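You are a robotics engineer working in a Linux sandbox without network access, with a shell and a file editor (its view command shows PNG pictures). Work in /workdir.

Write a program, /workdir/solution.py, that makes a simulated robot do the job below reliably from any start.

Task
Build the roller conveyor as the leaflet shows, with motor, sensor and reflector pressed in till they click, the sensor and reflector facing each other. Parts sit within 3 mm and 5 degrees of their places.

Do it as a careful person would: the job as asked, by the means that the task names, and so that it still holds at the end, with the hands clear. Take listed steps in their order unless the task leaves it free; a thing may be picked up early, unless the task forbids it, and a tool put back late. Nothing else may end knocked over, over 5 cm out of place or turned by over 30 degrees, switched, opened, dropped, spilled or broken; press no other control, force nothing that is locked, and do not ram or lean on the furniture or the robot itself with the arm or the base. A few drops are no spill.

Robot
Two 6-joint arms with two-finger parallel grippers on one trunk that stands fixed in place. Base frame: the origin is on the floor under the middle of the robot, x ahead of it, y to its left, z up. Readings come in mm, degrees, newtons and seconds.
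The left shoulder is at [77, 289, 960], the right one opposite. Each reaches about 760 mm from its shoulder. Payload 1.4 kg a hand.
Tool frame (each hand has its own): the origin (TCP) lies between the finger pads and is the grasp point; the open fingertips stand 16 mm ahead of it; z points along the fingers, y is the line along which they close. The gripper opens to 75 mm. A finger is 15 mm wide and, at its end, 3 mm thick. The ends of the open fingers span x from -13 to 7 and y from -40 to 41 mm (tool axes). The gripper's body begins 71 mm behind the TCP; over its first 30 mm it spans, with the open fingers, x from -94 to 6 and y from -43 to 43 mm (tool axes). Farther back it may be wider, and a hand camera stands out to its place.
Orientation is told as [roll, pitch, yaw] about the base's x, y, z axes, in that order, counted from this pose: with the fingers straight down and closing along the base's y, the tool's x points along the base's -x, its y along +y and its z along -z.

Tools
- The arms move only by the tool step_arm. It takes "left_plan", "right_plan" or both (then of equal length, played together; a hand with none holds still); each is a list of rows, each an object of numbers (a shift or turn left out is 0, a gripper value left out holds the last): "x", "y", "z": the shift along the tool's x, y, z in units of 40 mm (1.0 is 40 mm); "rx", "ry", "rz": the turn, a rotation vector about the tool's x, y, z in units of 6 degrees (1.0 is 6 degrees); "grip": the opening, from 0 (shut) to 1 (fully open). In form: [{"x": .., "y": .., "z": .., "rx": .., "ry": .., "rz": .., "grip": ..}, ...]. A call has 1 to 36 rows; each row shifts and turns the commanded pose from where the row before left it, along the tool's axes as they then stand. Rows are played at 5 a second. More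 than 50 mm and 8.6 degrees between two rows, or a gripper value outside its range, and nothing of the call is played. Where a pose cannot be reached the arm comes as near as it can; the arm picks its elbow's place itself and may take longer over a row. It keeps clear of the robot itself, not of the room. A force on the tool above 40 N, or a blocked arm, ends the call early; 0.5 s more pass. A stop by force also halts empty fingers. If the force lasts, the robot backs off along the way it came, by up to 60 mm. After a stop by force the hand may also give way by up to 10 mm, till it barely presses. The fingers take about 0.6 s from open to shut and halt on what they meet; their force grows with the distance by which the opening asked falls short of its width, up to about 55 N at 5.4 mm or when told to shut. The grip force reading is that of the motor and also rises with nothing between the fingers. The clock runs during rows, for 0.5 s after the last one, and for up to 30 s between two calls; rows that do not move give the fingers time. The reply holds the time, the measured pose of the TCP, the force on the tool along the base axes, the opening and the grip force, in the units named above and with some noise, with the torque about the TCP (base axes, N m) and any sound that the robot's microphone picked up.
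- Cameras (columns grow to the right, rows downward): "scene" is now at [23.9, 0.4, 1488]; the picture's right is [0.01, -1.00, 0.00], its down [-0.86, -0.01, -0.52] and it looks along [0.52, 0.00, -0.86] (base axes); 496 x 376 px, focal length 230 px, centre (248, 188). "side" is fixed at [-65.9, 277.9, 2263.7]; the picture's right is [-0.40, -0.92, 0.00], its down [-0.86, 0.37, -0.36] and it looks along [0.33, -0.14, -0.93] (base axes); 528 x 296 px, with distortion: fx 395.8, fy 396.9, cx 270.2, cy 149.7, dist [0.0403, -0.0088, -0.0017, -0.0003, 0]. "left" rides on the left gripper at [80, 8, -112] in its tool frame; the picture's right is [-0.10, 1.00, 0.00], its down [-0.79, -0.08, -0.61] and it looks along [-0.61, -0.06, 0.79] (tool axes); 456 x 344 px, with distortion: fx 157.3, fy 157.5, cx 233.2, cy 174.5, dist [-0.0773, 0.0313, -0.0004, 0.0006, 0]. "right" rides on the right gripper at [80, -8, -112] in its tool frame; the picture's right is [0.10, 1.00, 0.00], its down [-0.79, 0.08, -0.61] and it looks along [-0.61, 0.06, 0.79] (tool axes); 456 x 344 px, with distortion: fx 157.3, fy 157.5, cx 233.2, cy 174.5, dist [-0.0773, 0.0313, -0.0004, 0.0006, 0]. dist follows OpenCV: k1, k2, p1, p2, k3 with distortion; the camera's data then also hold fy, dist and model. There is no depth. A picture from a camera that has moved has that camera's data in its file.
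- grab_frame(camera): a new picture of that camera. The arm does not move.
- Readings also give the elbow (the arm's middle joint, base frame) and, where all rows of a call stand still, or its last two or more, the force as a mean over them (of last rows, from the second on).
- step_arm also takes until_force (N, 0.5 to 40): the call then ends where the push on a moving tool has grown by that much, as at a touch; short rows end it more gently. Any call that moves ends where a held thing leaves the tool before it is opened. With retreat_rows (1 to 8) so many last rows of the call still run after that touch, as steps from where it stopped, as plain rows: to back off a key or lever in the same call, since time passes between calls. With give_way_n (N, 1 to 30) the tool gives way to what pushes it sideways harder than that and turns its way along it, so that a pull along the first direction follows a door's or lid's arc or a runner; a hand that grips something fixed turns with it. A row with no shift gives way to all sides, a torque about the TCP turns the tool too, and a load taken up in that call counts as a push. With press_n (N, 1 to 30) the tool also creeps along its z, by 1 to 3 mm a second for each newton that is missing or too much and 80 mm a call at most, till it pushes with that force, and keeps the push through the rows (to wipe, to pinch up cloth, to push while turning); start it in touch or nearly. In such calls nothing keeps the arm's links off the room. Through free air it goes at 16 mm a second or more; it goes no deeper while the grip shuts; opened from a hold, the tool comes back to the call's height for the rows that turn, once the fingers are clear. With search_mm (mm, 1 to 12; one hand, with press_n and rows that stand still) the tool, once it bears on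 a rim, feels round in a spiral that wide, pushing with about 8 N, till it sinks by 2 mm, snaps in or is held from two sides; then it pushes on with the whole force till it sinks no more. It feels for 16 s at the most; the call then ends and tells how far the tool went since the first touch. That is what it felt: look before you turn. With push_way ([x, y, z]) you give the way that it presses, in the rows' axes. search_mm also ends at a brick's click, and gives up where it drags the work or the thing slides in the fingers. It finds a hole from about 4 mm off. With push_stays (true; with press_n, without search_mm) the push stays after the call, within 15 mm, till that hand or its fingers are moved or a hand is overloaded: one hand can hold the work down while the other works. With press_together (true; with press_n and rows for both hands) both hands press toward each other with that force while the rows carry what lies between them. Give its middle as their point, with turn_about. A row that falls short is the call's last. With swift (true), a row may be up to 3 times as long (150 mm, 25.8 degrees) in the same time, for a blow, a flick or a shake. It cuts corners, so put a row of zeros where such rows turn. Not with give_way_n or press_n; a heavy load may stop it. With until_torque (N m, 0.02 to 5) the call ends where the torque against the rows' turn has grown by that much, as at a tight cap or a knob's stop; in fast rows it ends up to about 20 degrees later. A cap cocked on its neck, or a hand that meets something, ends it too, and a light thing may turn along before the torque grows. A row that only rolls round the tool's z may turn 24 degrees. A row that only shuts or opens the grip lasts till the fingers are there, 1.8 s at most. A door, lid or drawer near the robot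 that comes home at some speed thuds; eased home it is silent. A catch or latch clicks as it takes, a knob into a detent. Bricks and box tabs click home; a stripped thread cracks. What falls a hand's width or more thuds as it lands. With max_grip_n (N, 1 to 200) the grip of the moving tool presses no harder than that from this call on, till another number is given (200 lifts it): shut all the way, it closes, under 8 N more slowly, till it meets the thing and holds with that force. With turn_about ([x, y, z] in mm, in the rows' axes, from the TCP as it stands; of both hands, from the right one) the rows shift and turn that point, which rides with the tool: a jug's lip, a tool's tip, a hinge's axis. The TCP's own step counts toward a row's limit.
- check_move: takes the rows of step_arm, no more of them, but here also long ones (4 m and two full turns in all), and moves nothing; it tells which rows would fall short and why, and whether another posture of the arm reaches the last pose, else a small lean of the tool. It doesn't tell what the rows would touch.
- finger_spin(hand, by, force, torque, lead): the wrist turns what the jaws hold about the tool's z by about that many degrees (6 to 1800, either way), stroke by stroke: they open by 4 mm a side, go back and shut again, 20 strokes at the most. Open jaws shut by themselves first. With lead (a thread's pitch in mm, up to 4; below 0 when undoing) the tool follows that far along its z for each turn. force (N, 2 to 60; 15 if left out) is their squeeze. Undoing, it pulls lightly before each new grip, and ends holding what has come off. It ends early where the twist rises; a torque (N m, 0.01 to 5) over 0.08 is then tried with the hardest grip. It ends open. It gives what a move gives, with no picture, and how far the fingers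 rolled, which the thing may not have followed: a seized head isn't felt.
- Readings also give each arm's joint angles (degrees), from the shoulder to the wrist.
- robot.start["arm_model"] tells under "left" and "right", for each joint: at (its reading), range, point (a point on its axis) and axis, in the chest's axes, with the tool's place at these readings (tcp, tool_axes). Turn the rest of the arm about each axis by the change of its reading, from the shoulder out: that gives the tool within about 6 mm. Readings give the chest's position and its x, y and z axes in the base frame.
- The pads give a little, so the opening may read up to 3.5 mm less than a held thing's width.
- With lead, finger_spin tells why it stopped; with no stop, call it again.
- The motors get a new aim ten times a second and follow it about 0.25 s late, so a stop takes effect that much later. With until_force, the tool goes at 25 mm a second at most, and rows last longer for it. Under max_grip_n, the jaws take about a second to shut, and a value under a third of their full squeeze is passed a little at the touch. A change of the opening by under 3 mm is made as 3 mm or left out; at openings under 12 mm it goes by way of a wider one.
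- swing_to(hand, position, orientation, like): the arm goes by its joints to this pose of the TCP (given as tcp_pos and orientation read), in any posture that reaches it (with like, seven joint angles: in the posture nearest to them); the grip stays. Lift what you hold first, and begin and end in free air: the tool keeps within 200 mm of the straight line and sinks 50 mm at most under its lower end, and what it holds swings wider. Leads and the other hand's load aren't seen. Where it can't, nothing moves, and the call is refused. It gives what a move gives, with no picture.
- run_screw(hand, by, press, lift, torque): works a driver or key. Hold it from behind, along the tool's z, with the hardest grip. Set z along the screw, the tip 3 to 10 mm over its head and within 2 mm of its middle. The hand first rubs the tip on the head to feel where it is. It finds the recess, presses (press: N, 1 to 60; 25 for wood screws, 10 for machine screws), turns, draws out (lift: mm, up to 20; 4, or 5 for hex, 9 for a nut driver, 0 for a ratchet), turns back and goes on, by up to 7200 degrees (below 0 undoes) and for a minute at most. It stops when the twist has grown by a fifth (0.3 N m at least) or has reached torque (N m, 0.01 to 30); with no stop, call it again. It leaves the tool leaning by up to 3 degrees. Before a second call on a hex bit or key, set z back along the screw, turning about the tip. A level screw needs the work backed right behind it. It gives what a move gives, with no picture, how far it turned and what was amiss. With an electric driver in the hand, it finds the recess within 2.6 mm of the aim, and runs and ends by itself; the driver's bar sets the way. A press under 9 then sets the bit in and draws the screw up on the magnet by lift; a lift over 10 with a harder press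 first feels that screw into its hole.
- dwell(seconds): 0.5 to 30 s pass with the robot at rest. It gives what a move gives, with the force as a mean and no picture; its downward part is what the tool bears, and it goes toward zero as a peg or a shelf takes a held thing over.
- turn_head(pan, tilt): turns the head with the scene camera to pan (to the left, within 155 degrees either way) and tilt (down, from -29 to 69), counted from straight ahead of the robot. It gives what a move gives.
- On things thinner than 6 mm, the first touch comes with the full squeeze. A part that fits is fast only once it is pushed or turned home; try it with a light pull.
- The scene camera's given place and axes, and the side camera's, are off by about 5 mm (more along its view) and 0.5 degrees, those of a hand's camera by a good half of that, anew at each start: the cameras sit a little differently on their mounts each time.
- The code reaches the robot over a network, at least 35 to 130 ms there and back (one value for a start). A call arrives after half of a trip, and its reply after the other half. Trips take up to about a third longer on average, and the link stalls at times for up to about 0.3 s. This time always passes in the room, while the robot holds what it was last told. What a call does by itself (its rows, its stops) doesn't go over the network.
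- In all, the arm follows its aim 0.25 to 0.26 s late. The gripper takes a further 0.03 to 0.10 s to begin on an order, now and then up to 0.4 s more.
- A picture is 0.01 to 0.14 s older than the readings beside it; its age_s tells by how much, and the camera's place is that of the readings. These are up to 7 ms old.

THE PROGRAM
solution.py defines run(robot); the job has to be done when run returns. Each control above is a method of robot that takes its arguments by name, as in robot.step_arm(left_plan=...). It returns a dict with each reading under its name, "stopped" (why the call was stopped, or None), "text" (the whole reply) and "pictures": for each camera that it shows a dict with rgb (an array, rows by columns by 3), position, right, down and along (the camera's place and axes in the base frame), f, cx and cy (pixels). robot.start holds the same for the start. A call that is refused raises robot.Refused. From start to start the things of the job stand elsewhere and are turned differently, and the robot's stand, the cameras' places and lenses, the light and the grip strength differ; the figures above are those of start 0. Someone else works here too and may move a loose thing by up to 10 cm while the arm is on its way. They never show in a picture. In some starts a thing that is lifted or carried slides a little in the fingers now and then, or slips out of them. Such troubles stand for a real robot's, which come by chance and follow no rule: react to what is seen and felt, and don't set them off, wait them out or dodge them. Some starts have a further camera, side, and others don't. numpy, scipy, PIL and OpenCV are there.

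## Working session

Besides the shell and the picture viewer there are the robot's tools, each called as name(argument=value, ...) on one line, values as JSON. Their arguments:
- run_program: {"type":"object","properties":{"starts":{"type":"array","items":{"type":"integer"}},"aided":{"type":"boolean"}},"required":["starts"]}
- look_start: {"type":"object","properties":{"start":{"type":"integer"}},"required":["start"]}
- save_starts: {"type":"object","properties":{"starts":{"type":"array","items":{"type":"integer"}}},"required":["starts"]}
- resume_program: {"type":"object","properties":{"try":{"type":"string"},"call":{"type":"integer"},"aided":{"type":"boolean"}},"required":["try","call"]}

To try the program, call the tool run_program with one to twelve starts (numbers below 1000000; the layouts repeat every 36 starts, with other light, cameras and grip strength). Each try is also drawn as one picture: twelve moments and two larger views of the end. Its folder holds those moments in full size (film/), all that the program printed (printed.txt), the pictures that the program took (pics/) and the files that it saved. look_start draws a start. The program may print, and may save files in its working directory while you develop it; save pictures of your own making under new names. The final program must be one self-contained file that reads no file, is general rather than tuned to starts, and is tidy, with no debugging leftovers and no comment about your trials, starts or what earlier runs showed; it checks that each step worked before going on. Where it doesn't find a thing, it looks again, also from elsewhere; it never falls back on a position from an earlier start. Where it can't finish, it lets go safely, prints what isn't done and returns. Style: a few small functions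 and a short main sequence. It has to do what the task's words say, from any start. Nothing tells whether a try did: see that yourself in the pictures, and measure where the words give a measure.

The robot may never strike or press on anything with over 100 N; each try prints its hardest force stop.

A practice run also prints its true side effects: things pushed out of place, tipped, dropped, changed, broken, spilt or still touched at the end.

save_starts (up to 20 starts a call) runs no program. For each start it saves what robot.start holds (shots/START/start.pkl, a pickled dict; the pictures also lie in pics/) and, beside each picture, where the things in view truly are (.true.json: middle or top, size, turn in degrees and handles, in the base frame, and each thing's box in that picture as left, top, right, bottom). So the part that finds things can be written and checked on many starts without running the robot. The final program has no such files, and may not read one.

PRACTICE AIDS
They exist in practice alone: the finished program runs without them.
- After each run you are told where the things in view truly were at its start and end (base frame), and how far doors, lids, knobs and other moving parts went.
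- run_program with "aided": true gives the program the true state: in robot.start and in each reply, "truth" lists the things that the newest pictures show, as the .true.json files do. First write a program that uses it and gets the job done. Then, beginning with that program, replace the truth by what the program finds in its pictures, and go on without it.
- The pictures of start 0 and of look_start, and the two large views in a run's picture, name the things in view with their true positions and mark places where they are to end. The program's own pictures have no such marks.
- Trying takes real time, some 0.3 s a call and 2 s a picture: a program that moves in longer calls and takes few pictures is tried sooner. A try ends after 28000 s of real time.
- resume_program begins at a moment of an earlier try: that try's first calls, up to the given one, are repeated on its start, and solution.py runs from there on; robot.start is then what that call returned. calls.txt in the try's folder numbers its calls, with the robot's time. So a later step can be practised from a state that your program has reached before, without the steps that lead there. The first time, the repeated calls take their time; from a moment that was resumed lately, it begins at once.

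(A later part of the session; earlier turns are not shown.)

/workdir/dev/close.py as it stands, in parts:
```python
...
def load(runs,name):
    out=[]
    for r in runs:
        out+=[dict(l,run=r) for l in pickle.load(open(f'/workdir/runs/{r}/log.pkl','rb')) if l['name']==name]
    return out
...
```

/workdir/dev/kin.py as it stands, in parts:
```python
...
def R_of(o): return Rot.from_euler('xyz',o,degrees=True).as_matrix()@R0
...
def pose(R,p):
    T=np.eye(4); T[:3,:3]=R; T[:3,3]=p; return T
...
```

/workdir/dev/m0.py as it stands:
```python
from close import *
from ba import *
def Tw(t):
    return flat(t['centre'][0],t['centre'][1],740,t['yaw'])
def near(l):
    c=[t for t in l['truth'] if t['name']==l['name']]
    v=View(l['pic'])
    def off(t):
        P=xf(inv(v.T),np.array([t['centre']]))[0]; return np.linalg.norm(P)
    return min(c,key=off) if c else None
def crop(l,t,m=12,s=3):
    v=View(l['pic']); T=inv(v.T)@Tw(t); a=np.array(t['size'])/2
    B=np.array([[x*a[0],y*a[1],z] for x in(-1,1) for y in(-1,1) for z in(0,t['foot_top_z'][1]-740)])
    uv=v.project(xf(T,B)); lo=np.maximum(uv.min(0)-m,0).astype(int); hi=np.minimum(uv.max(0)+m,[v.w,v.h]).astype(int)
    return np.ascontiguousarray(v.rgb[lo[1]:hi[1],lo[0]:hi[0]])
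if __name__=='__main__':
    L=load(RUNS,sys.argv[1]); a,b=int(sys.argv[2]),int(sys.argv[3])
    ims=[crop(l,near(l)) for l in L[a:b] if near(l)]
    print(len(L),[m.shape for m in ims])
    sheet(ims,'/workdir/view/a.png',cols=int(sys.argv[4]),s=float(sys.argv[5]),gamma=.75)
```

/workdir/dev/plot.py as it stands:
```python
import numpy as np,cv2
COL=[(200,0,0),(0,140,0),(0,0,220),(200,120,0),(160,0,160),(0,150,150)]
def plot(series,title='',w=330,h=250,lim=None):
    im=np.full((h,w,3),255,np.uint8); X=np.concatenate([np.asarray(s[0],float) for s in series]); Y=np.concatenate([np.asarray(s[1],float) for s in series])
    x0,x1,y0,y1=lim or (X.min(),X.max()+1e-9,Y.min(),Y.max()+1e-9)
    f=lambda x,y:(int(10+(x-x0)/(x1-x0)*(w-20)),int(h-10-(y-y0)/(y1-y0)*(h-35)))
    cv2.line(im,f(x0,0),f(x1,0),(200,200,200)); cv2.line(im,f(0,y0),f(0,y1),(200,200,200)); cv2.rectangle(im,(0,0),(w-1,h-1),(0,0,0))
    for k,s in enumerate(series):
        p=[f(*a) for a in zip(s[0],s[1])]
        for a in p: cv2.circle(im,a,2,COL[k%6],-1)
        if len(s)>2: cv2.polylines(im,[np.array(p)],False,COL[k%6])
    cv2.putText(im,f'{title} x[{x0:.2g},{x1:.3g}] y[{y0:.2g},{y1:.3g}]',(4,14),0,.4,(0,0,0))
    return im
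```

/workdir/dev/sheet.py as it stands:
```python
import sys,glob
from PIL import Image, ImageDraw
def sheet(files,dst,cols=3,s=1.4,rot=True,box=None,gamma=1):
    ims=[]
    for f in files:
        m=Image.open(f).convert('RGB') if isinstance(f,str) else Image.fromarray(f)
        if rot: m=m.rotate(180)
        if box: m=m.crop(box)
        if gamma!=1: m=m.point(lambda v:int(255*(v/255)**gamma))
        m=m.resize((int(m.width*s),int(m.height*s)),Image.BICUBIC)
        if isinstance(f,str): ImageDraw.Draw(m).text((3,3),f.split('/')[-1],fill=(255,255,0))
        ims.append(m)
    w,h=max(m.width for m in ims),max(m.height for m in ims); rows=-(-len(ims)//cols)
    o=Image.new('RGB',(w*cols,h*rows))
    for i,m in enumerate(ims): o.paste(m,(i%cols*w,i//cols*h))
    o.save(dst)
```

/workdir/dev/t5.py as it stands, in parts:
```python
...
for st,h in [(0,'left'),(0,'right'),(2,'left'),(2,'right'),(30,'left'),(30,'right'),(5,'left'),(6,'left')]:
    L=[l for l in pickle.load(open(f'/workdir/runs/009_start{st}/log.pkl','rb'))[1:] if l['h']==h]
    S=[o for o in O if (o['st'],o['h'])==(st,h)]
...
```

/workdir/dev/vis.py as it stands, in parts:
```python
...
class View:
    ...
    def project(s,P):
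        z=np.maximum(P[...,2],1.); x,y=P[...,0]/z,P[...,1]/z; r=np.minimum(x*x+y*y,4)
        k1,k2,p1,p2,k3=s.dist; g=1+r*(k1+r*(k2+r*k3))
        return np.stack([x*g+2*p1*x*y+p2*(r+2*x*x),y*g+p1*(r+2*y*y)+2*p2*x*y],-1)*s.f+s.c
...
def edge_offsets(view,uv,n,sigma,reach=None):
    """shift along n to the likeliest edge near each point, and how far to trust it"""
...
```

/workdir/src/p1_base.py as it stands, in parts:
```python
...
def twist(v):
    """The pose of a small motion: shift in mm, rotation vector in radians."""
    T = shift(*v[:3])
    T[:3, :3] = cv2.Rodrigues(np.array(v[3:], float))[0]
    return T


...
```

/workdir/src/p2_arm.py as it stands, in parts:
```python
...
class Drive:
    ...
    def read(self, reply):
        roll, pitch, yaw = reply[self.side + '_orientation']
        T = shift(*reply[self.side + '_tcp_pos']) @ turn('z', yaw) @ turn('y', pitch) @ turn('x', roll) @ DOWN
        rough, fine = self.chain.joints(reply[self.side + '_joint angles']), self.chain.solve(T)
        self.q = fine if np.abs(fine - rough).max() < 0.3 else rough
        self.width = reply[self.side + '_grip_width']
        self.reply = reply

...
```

View /workdir/view/a.png

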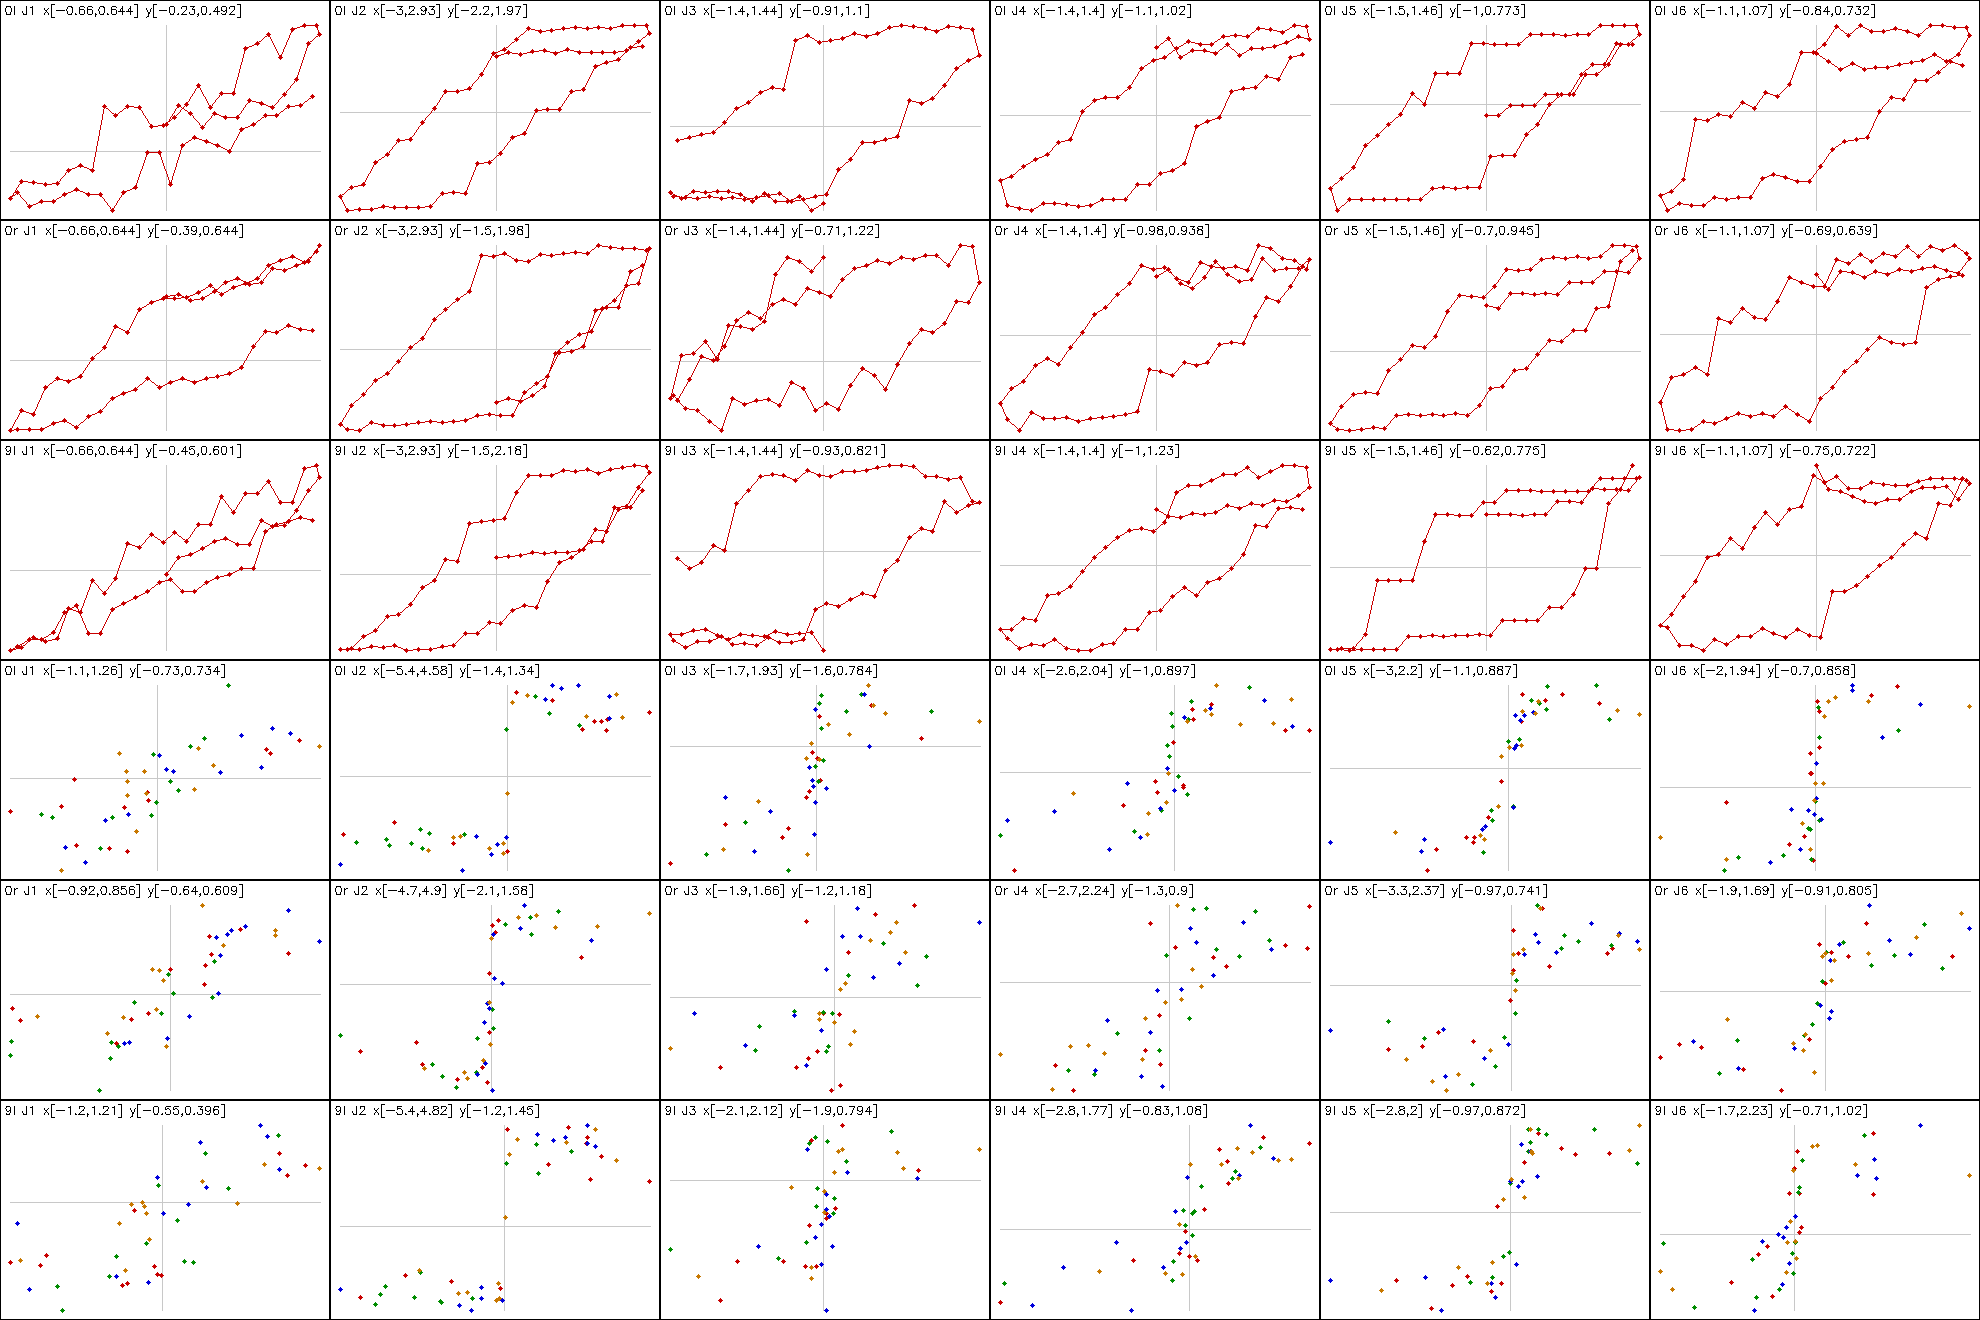

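```bash
cd /workdir/dev; export OMP_NUM_THREADS=1 OPENBLAS_NUM_THREADS=1; cat > s6.py <<'E'
import pickle,collections
from plot import *
from sheet import sheet
np.set_printoptions(precision=2,suppress=True,linewidth=160)
L=pickle.load(open('/workdir/runs/007_start2/log.pkl','rb'))
print(collections.Counter(l['tag'] for l in L))
for a,b in list(zip(L[:-1],L[1:]))[:44]: print(b['tag'],b['qc']-a['qc'],b['qm']-a['qm'],b['qc']-b['qm'],b['r']['time_s'])
ims=[]
L=pickle.load(open(f'/workdir/runs/011_start0/log.pkl','rb'))
for h in('left','right'):
    R=[l for l in L if l['h']==h and l['tag']=='ramp']; H=[l for l in L if l['h']==h and l['tag']=='hold']
    D=np.array([b['q']-l['q'] for l,b in zip(R,H)]); S=np.array([l['aim']-l['q'] for l in R])
    for j in range(6): ims.append(plot([(S[:,j],D[:,j])],f'hold J{j+1}',h=200))
sheet(ims,'/workdir/view/a.png',cols=6,s=1,rot=False)
E
python s6.py
```

```text
Counter({'dwell': 132, 'step': 123, 'swing': 3})
dwell [0. 0. 0. 0. 0. 0.] [-0.42 -0.01 -0.6  -0.04  0.01  2.58] [-0.19  1.01 -1.02  0.09  0.19  0.61] 2.5
dwell [0. 0. 0. 0. 0. 0.] [-0.01  0.02 -0.05  0.03  0.    0.09] [-0.17  0.99 -0.98  0.06  0.19  0.53] 3.5
dwell [0. 0. 0. 0. 0. 0.] [-0.    0.02 -0.04  0.02 -0.   -0.  ] [-0.17  0.97 -0.93  0.04  0.19  0.53] 4.6
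step [0.25 0.25 0.25 0.5  0.5  0.5 ] [ 0.13 -0.08  0.16 -0.14  0.13  0.43] [-0.05  1.3  -0.84  0.68  0.55  0.6 ] 5.4
dwell [0. 0. 0. 0. 0. 0.] [-0.01  0.02 -0.03  0.01  0.    0.09] [-0.03  1.28 -0.81  0.66  0.55  0.52] 6.5
step [0.25 0.25 0.25 0.5  0.5  0.5 ] [ 0.14  0.48 -0.07  0.77  0.48  0.54] [ 0.08  1.05 -0.49  0.39  0.57  0.48] 7.4
dwell [0. 0. 0. 0. 0. 0.] [ 0.02  0.07 -0.11  0.08  0.09  0.22] [ 0.06  0.98 -0.38  0.31  0.49  0.26] 8.6
step [0.25 0.25 0.25 0.5  0.5  0.5 ] [ 0.03 -0.02  0.1   0.09  0.14  0.23] [ 0.27  1.25 -0.23  0.72  0.85  0.52] 9.4
dwell [0. 0. 0. 0. 0. 0.] [-0.    0.02  0.03  0.17  0.01 -0.  ] [ 0.28  1.24 -0.27  0.54  0.83  0.53] 10.5
step [0.25 0.25 0.25 0.5  0.5  0.5 ] [ 0.18 -0.04  0.07  0.04  0.4   0.38] [ 0.34  1.52 -0.09  1.01  0.94  0.64] 11.3
dwell [0. 0. 0. 0. 0. 0.] [ 0.02  0.04 -0.03  0.03  0.09  0.12] [ 0.32  1.48 -0.06  0.98  0.85  0.52] 12.5
step [0.25 0.25 0.25 0.5  0.5  0.5 ] [0.27 0.44 0.01 0.7  0.57 0.47] [0.3  1.29 0.18 0.78 0.78 0.55] 13.3
dwell [0. 0. 0. 0. 0. 0.] [ 0.   -0.03  0.09  0.07  0.04  0.2 ] [0.29 1.31 0.09 0.71 0.74 0.35] 14.4
step [0.25 0.25 0.25 0.5  0.5  0.5 ] [ 0.28  0.18 -0.08  0.37  0.54  0.19] [0.26 1.38 0.41 0.84 0.7  0.66] 15.2
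dwell [0. 0. 0. 0. 0. 0.] [0.02 0.04 0.03 0.11 0.13 0.22] [0.24 1.34 0.38 0.72 0.57 0.43] 16.4
step [0.25 0.25 0.25 0.5  0.5  0.5 ] [0.11 0.22 0.01 0.64 0.34 0.51] [0.38 1.37 0.63 0.58 0.73 0.43] 17.2
dwell [0. 0. 0. 0. 0. 0.] [ 0.04 -0.06  0.11 -0.    0.09  0.04] [0.33 1.43 0.52 0.59 0.64 0.38] 18.4
step [0.25 0.25 0.25 0.5  0.5  0.5 ] [0.32 0.38 0.05 0.43 0.36 0.11] [0.26 1.3  0.72 0.66 0.78 0.77] 19.1
dwell [0. 0. 0. 0. 0. 0.] [ 0.05 -0.03  0.04  0.09  0.17  0.16] [0.21 1.33 0.69 0.58 0.61 0.61] 20.3
step [-0.25 -0.25 -0.25 -0.5  -0.5  -0.5 ] [-0.05  0.17 -0.15  0.16 -0.08 -0.06] [ 0.01  0.91  0.59 -0.08  0.19  0.17] 21.3
dwell [0. 0. 0. 0. 0. 0.] [0.05 0.09 0.05 0.01 0.04 0.05] [-0.04  0.83  0.54 -0.09  0.15  0.12] 22.5
step [-0.25 -0.25 -0.25 -0.5  -0.5  -0.5 ] [-0.18 -0.02  0.02 -0.09 -0.17 -0.09] [-0.11  0.6   0.27 -0.49 -0.18 -0.29] 23.2
dwell [0. 0. 0. 0. 0. 0.] [-0.02  0.01 -0.02  0.01  0.   -0.02] [-0.09  0.59  0.29 -0.5  -0.18 -0.28] 24.4
step [-0.25 -0.25 -0.25 -0.5  -0.5  -0.5 ] [-0.14  0.01 -0.04 -0.17 -0.1  -0.44] [-0.2   0.32  0.08 -0.83 -0.59 -0.33] 25.2
dwell [0. 0. 0. 0. 0. 0.] [-0.01 -0.01  0.02 -0.01  0.   -0.01] [-0.19  0.33  0.06 -0.82 -0.59 -0.32] 26.4
step [-0.25 -0.25 -0.25 -0.5  -0.5  -0.5 ] [-0.17 -0.01 -0.03 -0.1  -0.26 -0.18] [-0.26  0.09 -0.16 -1.22 -0.83 -0.64] 27.2
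dwell [0. 0. 0. 0. 0. 0.] [ 0.   -0.02  0.07 -0.74  0.   -0.28] [-0.27  0.11 -0.24 -0.48 -0.84 -0.36] 28.4
step [-0.25 -0.25 -0.25 -0.5  -0.5  -0.5 ] [-0.35  0.07 -0.15 -0.17 -0.53 -0.16] [-0.17 -0.21 -0.34 -0.81 -0.8  -0.71] 29.2
dwell [0. 0. 0. 0. 0. 0.] [-0.04  0.02 -0.04 -0.04 -0.07 -0.34] [-0.13 -0.22 -0.3  -0.77 -0.74 -0.37] 30.4
step [-0.25 -0.25 -0.25 -0.5  -0.5  -0.5 ] [-0.04 -0.08  0.07 -0.39 -0.34 -0.44] [-0.35 -0.39 -0.62 -0.88 -0.89 -0.43] 31.2
dwell [0. 0. 0. 0. 0. 0.] [-0.05  0.05 -0.13  0.04 -0.09 -0.06] [-0.29 -0.44 -0.49 -0.92 -0.8  -0.37] 32.3
step [-0.25 -0.25 -0.25 -0.5  -0.5  -0.5 ] [-0.15  0.01 -0.08 -0.37 -0.24 -0.05] [-0.39 -0.7  -0.66 -1.06 -1.06 -0.82] 33.1
dwell [0. 0. 0. 0. 0. 0.] [-0.05 -0.07 -0.1  -0.24 -0.13 -0.44] [-0.34 -0.64 -0.56 -0.81 -0.93 -0.38] 34.3
step [-0.25 -0.25 -0.25 -0.5  -0.5  -0.5 ] [-0.29  0.02 -0.   -0.42 -0.69 -0.1 ] [-0.3  -0.9  -0.8  -0.89 -0.74 -0.78] 35.2
dwell [0. 0. 0. 0. 0. 0.] [ 0.02 -0.03 -0.07 -0.17 -0.09 -0.27] [-0.32 -0.88 -0.73 -0.73 -0.64 -0.51] 36.4
step [-0.25 -0.25 -0.25 -0.5  -0.5  -0.5 ] [-0.18 -0.   -0.04 -0.36 -0.14 -0.48] [-0.39 -1.12 -0.95 -0.87 -1.   -0.53] 37.2
dwell [0. 0. 0. 0. 0. 0.] [-0.04 -0.06  0.01 -0.08 -0.05 -0.04] [-0.35 -1.06 -0.95 -0.79 -0.95 -0.49] 38.3
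step [-0.25 -0.25 -0.25 -0.5  -0.5  -0.5 ] [-0.15  0.05 -0.2  -0.41 -0.3  -0.45] [-0.45 -1.37 -1.   -0.87 -1.15 -0.55] 39.1
dwell [0. 0. 0. 0. 0. 0.] [-0.15 -0.02 -0.18 -0.22 -0.26 -0.04] [-0.3  -1.35 -0.82 -0.65 -0.89 -0.5 ] 40.3
step [-0.25 -0.25 -0.25 -0.5  -0.5  -0.5 ] [-0.15 -0.   -0.01 -0.32 -0.29 -0.35] [-0.41 -1.59 -1.06 -0.83 -1.09 -0.66] 41.1
dwell [0. 0. 0. 0. 0. 0.] [ 0.    0.01 -0.08 -0.06 -0.06 -0.1 ] [-0.41 -1.6  -0.98 -0.77 -1.04 -0.56] 42.2
step [-0.25 -0.25 -0.25 -0.5  -0.5  -0.5 ] [-0.43 -0.23 -0.27 -0.41 -0.72 -0.53] [-0.22 -1.62 -0.95 -0.87 -0.82 -0.53] 43.0
dwell [0. 0. 0. 0. 0. 0.] [ 0.02 -0.05 -0.08 -0.13 -0.12 -0.08] [-0.24 -1.57 -0.88 -0.74 -0.7  -0.45] 44.2
step [-0.25 -0.25 -0.25 -0.5  -0.5  -0.5 ] [-0.18 -0.27  0.09 -0.45 -0.3  -0.38] [-0.31 -1.56 -1.21 -0.78 -0.9  -0.57] 45.0
```

View /workdir/view/a.png

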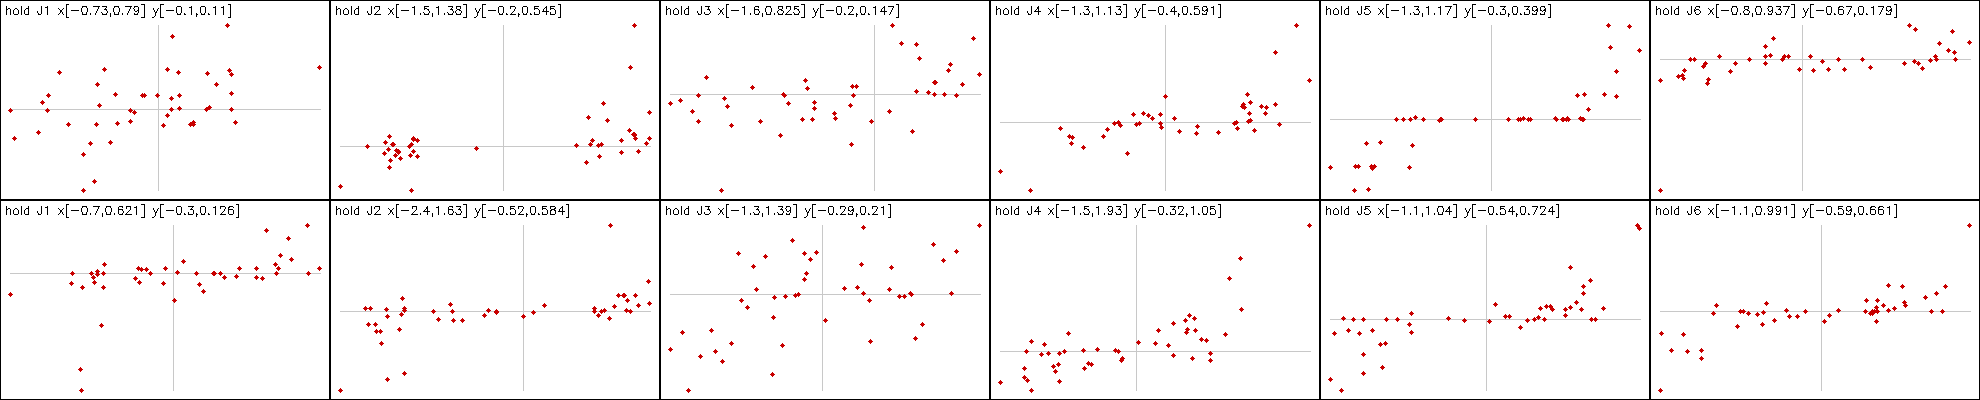

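```bash
cd /workdir/dev; export OMP_NUM_THREADS=1 OPENBLAS_NUM_THREADS=1; cat > s7.py <<'E'
import pickle,collections
from plot import *
from sheet import sheet
ims=[]
for st in(0,9):
  L=pickle.load(open(f'/workdir/runs/011_start{st}/log.pkl','rb'))
  for h in('left','right'):
    R=[l for l in L if l['h']==h and l['tag']=='ramp']; H=[l for l in L if l['h']==h and l['tag']=='hold']
    D=np.array([b['q']-l['q0'] for l,b in zip(R,H)]); S=np.array([l['aim']-l['q'] for l in H]); i=np.arange(len(D))
    for j in range(6): ims.append(plot([(i[m],S[m,j]) for m in(D[:,j]>.25,D[:,j]<-.25,abs(D[:,j])<=.25)],f'{st}{h[0]} J{j+1}',h=190))
sheet(ims,'/workdir/view/a.png',cols=6,s=1,rot=False)
E
python s7.py; sed -n 20,24p ../runs/011_start0/calls.txt | cut -c1-400
```

```text
20 15.9 s step_arm
21 16.7 s step_arm
22 17.5 s step_arm
23 18.3 s step_arm
24 19.0 s step_arm
```

View /workdir/view/a.png

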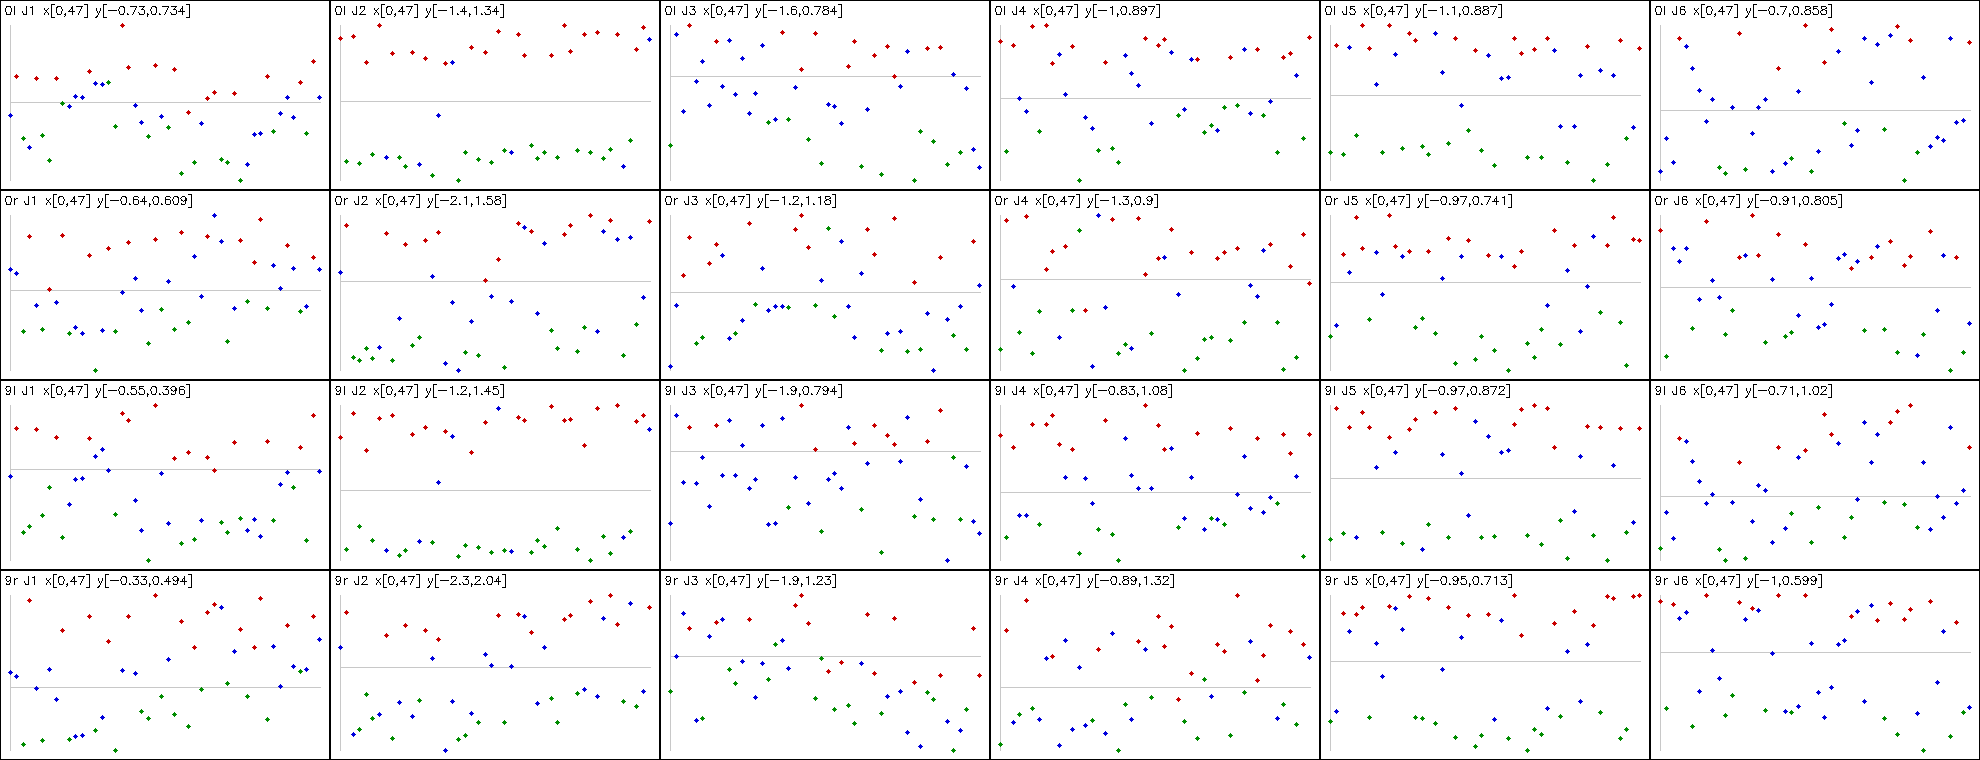

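```bash
cd /workdir/dev; export OMP_NUM_THREADS=1 OPENBLAS_NUM_THREADS=1
cat > f1.py <<'E'
from m1 import *
ims=[]
L=pickle.load(open('/workdir/runs/009_start2/log.pkl','rb'))[1:]
for w in(75,45,22,0):
    S=[l for l in L if l['h']=='left' and abs(l['r']['left_grip_width']-w)<2]
    m=np.max([l['pic']['rgb'] for l in S],0); m=(255*(m/255)**.5).astype(np.uint8)[135:255,130:340]
    m=cv2.resize(m,None,fx=5,fy=5,interpolation=cv2.INTER_CUBIC)
    for u in range(130,340,10):
        for v in range(140,255,10): cv2.circle(m,(int((u-130+.5)*5),int((v-135+.5)*5)),2 if u%50==0 and v%50==0 else 1,(0,255,255),-1)
    ims.append(m)
sheet(ims,'/workdir/view/a.png',cols=2,s=1,rot=False)
v=View(L[0]['pic']); X=np.array([[-0.0975, -0.787, -0.6092, 80], [0.9952, -0.077, -0.0598, 8], [0.0001, -0.6121, 0.7908, -110.6], [0.0, 0.0, 0.0, 1.0]])
for P in [(7,37.5,16),(7,40.5,16),(-4,37.5,16),(-13,37.5,16),(7,-37.5,16),(7,37.5,0),(7,37.5,-20),(7,37.5,-60),(7,60,-60),(7,0,16),(0,0,0),(7,0,-60)]: print(P,v.project(xf(inv(X),np.array([P],float)))[0].round(1))
E
python f1.py
```

```text
(7, 37.5, 16) [272.7 149.5]
(7, 40.5, 16) [275.9 149.3]
(-4, 37.5, 16) [272.  159.7]
(-13, 37.5, 16) [271.6 167.3]
(7, -37.5, 16) [192.2 156.4]
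(7, 37.5, 0) [276.5 158.9]
(7, 37.5, -20) [282.5 173.6]
(7, 37.5, -60) [300.8 219.2]
(7, 60, -60) [342.7 216. ]
(7, 0, 16) [231.8 152.9]
(0, 0, 0) [232.5 169.2]
(7, 0, -60) [231.2 223.8]
```

View /workdir/view/a.png

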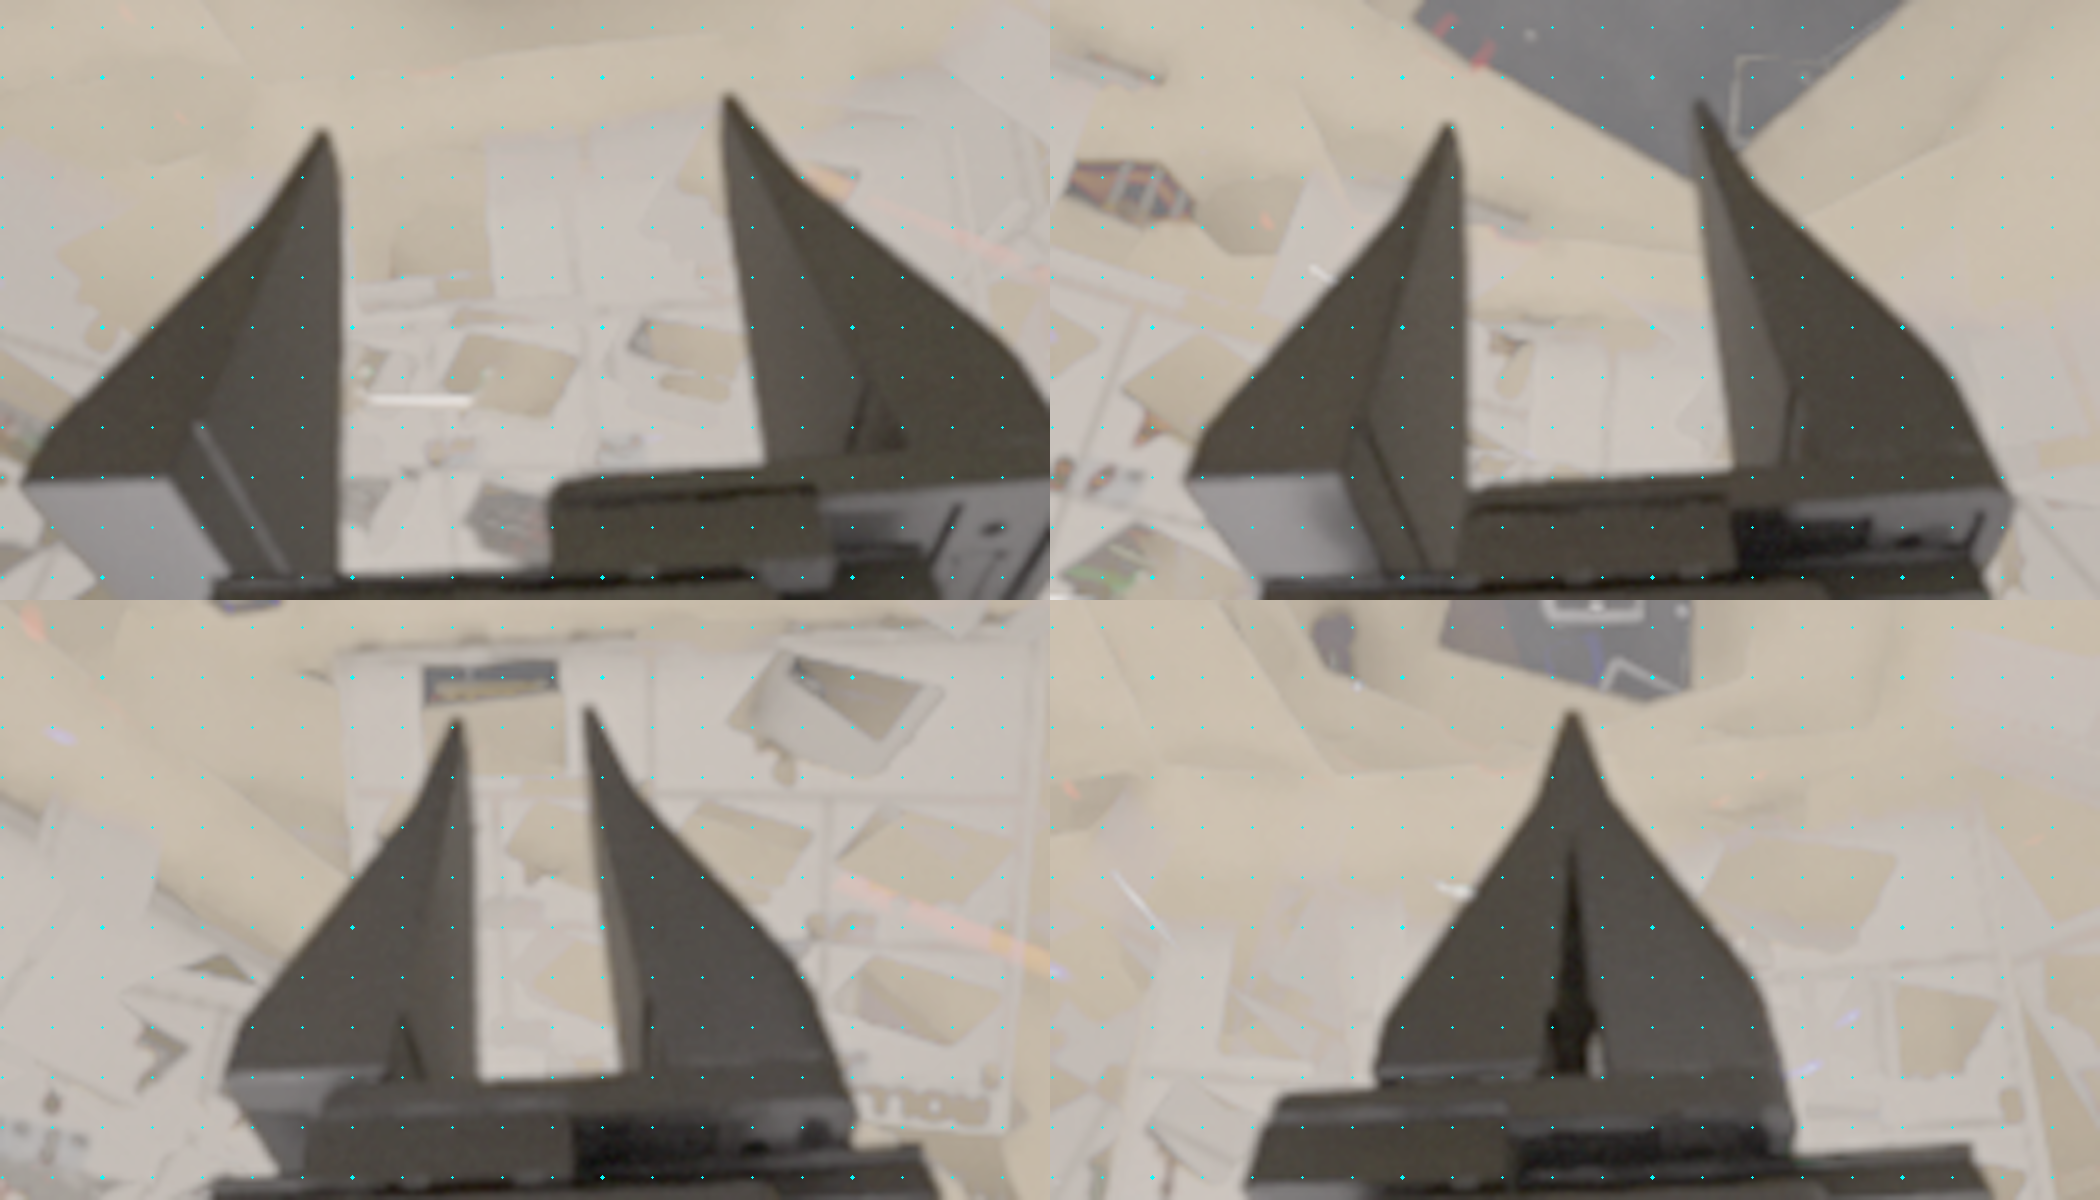

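```bash
cd /workdir/dev; export OMP_NUM_THREADS=1 OPENBLAS_NUM_THREADS=1; cat > f2.py <<'E'
from m1 import *
from scipy.optimize import least_squares
import kin
O=[];keys=[]
for st in(0,2,5,6,20,30):
    L=pickle.load(open(f'/workdir/runs/009_start{st}/log.pkl','rb'))[1:]
    for h in('left','right'):
        S=[l for l in L if l['h']==h]
        X=np.mean([inv(pose(kin.R_of(l['r'][h+'_orientation']),l['r'][h+'_tcp_pos']))@View(l['pic']).T for l in S],0); u,_,v=np.linalg.svd(X[:3,:3]); X[:3,:3]=u@v
        print(st,h,X[:3,3]); keys.append((st,h))
        for w in(75,45,22):
            A=[l for l in S if abs(l['r'][h+'_grip_width']-w)<2]
            p=dict(A[0]['pic']); p['rgb']=np.sort([l['pic']['rgb'] for l in A],0)[-2:].mean(0)
            O.append(dict(v=View(p),k=len(keys)-1,X=X,w=np.mean([l['r'][h+'_grip_width'] for l in A])))
names='xa ta za xb tb zb xc tc zc xd id xe ie'.split()
p0=np.array([3,1.5,16,5,6.5,-10,7,24,-48,-4,0,-45,2.])
def lines(p,w):
    xa,ta,za,xb,tb,zb,xc,tc,zc,xd,i_d,xe,ie=p; out=[]
    for s in(1,-1):
        A,B,C,D,E=[np.array([x,s*(w/2+y),z]) for x,y,z in((xa,ta,za),(xb,tb,zb),(xc,tc,zc),(xd,i_d,16),(xe,ie,-32))]
        for a,b,n in((A,B,6),(B,C,10),(D,E,14)): out+=[(a+(b-a)*(k+.5)/n,b-a) for k in range(n)]
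        out.append((np.array([xa,s*(w/2+ta/2),za]),np.array([0,1.,0])))
    return np.array([o[0] for o in out]),np.array([o[1] for o in out])
def proj(x,o):
    P,t=lines(x[:13],o['w']); T=inv(o['X'])@twist(x[13+6*o['k']:19+6*o['k']])
    return o['v'].project(xf(T,P)),o['v'].project(xf(T,P+t*.01))
x=np.r_[p0,np.zeros(72)]; sig=np.r_[[3,2,.5,3,3,5,3,4,1,3,1,10,3],[2,2,3,.004,.004,.004]*12]; x0=x.copy()
for s in(4,3,2,1.5,1,1,1):
    for o in O:
        a,b=proj(x,o); t=b-a; t/=np.linalg.norm(t,axis=1)[:,None]; n=np.c_[t[:,1],-t[:,0]]
        d,w,_=edge_offsets(o['v'],a,n,s); o['hit']=a+d[:,None]*n; o['n']=n; o['wt']=np.sqrt(w)
    res=lambda x:np.concatenate([((proj(x,o)[0]-o['hit'])*o['n']).sum(1)*o['wt']/.4 for o in O]+[(x-x0)/sig])
    r=least_squares(res,x,loss='soft_l1',max_nfev=4); x=r.x
print(dict(zip(names,x[:13].round(1).tolist()))); print(x[13:].reshape(-1,6)*[1,1,1,57,57,57]); print(np.sqrt(np.mean(r.fun[:-85]**2))*.4)
print(np.mean([((proj(x,o)[0]-o['hit'])*o['n']).sum(1) for o in O],0))
E
time python f2.py
```

```text
0 left [  80.29    7.87 -110.69]
0 right [  79.81   -7.35 -111.52]
2 left [  80.28    8.15 -110.36]
2 right [  80.55   -8.25 -111.73]
5 left [  80.06    7.64 -110.3 ]
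5 right [  80.39   -7.15 -111.57]
6 left [  80.36    8.   -110.59]
6 right [  80.04   -8.48 -111.41]
20 left [  80.26    7.68 -110.25]
20 right [  79.63   -7.17 -111.5 ]
30 left [  80.37    7.79 -110.68]
30 right [  79.46   -8.2  -111.19]
{'xa': 4.3, 'ta': 2.8, 'za': 16.2, 'xb': 5.3, 'tb': 7.6, 'zb': -10.8, 'xc': 6.3, 'tc': 23.4, 'zc': -48.4, 'xd': -5.6, 'id': -0.6, 'xe': -47.2, 'ie': 1.7}
[[-0.81  0.27  0.47  0.39  4.11 -0.66]
 [ 0.41  2.92  0.78 -0.03  2.18 -3.07]
 [-2.53  1.57  1.34  0.44  2.77 -0.91]
 [-1.81 -0.93  0.61  0.32  2.13  1.8 ]
 [-0.32 -2.84  0.17 -0.07  1.42 -0.08]
 [ 0.05  0.01 -0.48  1.07  0.48  0.59]
 [-0.04 -0.31  0.92 -1.39  0.94 -1.19]
 [ 0.2  -2.49  0.61 -0.79  1.31  2.62]
 [-1.29 -2.3  -0.4  -0.51  2.08  0.82]
 [ 0.39  1.14  1.28 -0.06  1.36 -0.8 ]
 [ 3.84 -1.24  0.13 -0.1   1.47 -0.04]
 [-0.03 -1.75 -2.32  0.25  1.34 -0.26]]
0.44587081231944403
[-0.18 -0.23 -0.23 -0.18 -0.18 -0.26 -0.22 -0.18 -0.22 -0.25 -0.28 -0.28 -0.35 -0.38 -0.32 -0.27 -0.43 -0.13 -0.06  0.11  0.18  0.14  0.09  0.01 -0.07 -0.03 -0.13 -0.21 -0.29 -0.17 -0.09  0.24  0.26
  0.25  0.22  0.21  0.24  0.21  0.2   0.21  0.2   0.2   0.27  0.28  0.24  0.14  0.03  0.45  0.36  0.21  0.06 -0.04 -0.03  0.04  0.07  0.13  0.2   0.25  0.34  0.38  0.25 -0.12]
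real	0m8.461s
user	0m8.157s
sys	0m0.268s
```

```bash
cd /workdir/dev; export OMP_NUM_THREADS=1 OPENBLAS_NUM_THREADS=1; python - <<'E'
s=open('f2.py').read()
s=s.replace("loss='soft_l1',","").replace("print(st,h,X[:3,3]); ","").replace("*o['wt']/.4","*o['wt']/.8")
s+='''
ims=[]
for o in O[:2]+O[15:17]:
    m=cv2.resize((255*(o['v'].rgb/255)**.6).astype(np.uint8),None,fx=5,fy=5,interpolation=cv2.INTER_CUBIC)
    for p in proj(x,o)[0]: cv2.circle(m,tuple(((p+.5)*5-.5).round().astype(int).tolist()),1,(255,0,0),-1)
    ims.append(m[700:1150,700:1700])
sheet(ims,'/workdir/view/a.png',cols=2,s=1,rot=False)
'''
open('f2.py','w').write(s)
E
python f2.py
```

```text
{'xa': 4.9, 'ta': 2.9, 'za': 16.0, 'xb': 5.3, 'tb': 7.7, 'zb': -11.3, 'xc': 5.4, 'tc': 22.9, 'zc': -48.0, 'xd': -5.7, 'id': -0.5, 'xe': -49.0, 'ie': 1.9}
[[-0.7   0.26  1.18  0.23  0.05  0.09]
 [ 1.07  4.11  0.44  0.11  0.01 -0.15]
 [-3.11  1.79  2.32 -0.09 -0.01 -0.16]
 [-1.84 -1.37  1.09  0.04 -0.05 -0.05]
 [-0.38 -2.82  0.29  0.01  0.11 -0.03]
 [-0.17 -0.11 -0.78 -0.08 -0.    0.04]
 [-0.17  0.06  0.67  0.    0.01  0.05]
 [ 0.41 -3.47  1.46 -0.17 -0.04  0.02]
 [-1.32 -2.79 -0.58  0.3  -0.08  0.04]
 [ 0.44  1.24  1.62  0.04  0.05 -0.04]
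 [ 4.34 -1.19 -1.46 -0.01 -0.01  0.08]
 [ 0.8  -1.76 -4.62  0.22 -0.02 -0.04]]
0.08909864287927012
[ 0.01 -0.03 -0.01  0.03  0.02 -0.03 -0.   -0.01  0.01 -0.01 -0.01  0.02 -0.01 -0.04 -0.05 -0.   -0.35 -0.14  0.    0.16  0.25  0.19  0.18  0.12  0.03  0.03  0.   -0.08 -0.16 -0.09 -0.01 -0.01  0.03
  0.01 -0.02 -0.01  0.02 -0.01  0.01  0.   -0.01 -0.01 -0.   -0.01 -0.04  0.02 -0.04  0.31  0.23  0.07 -0.12 -0.23 -0.2  -0.12 -0.13 -0.06 -0.    0.05  0.1   0.1   0.09 -0.02]
```

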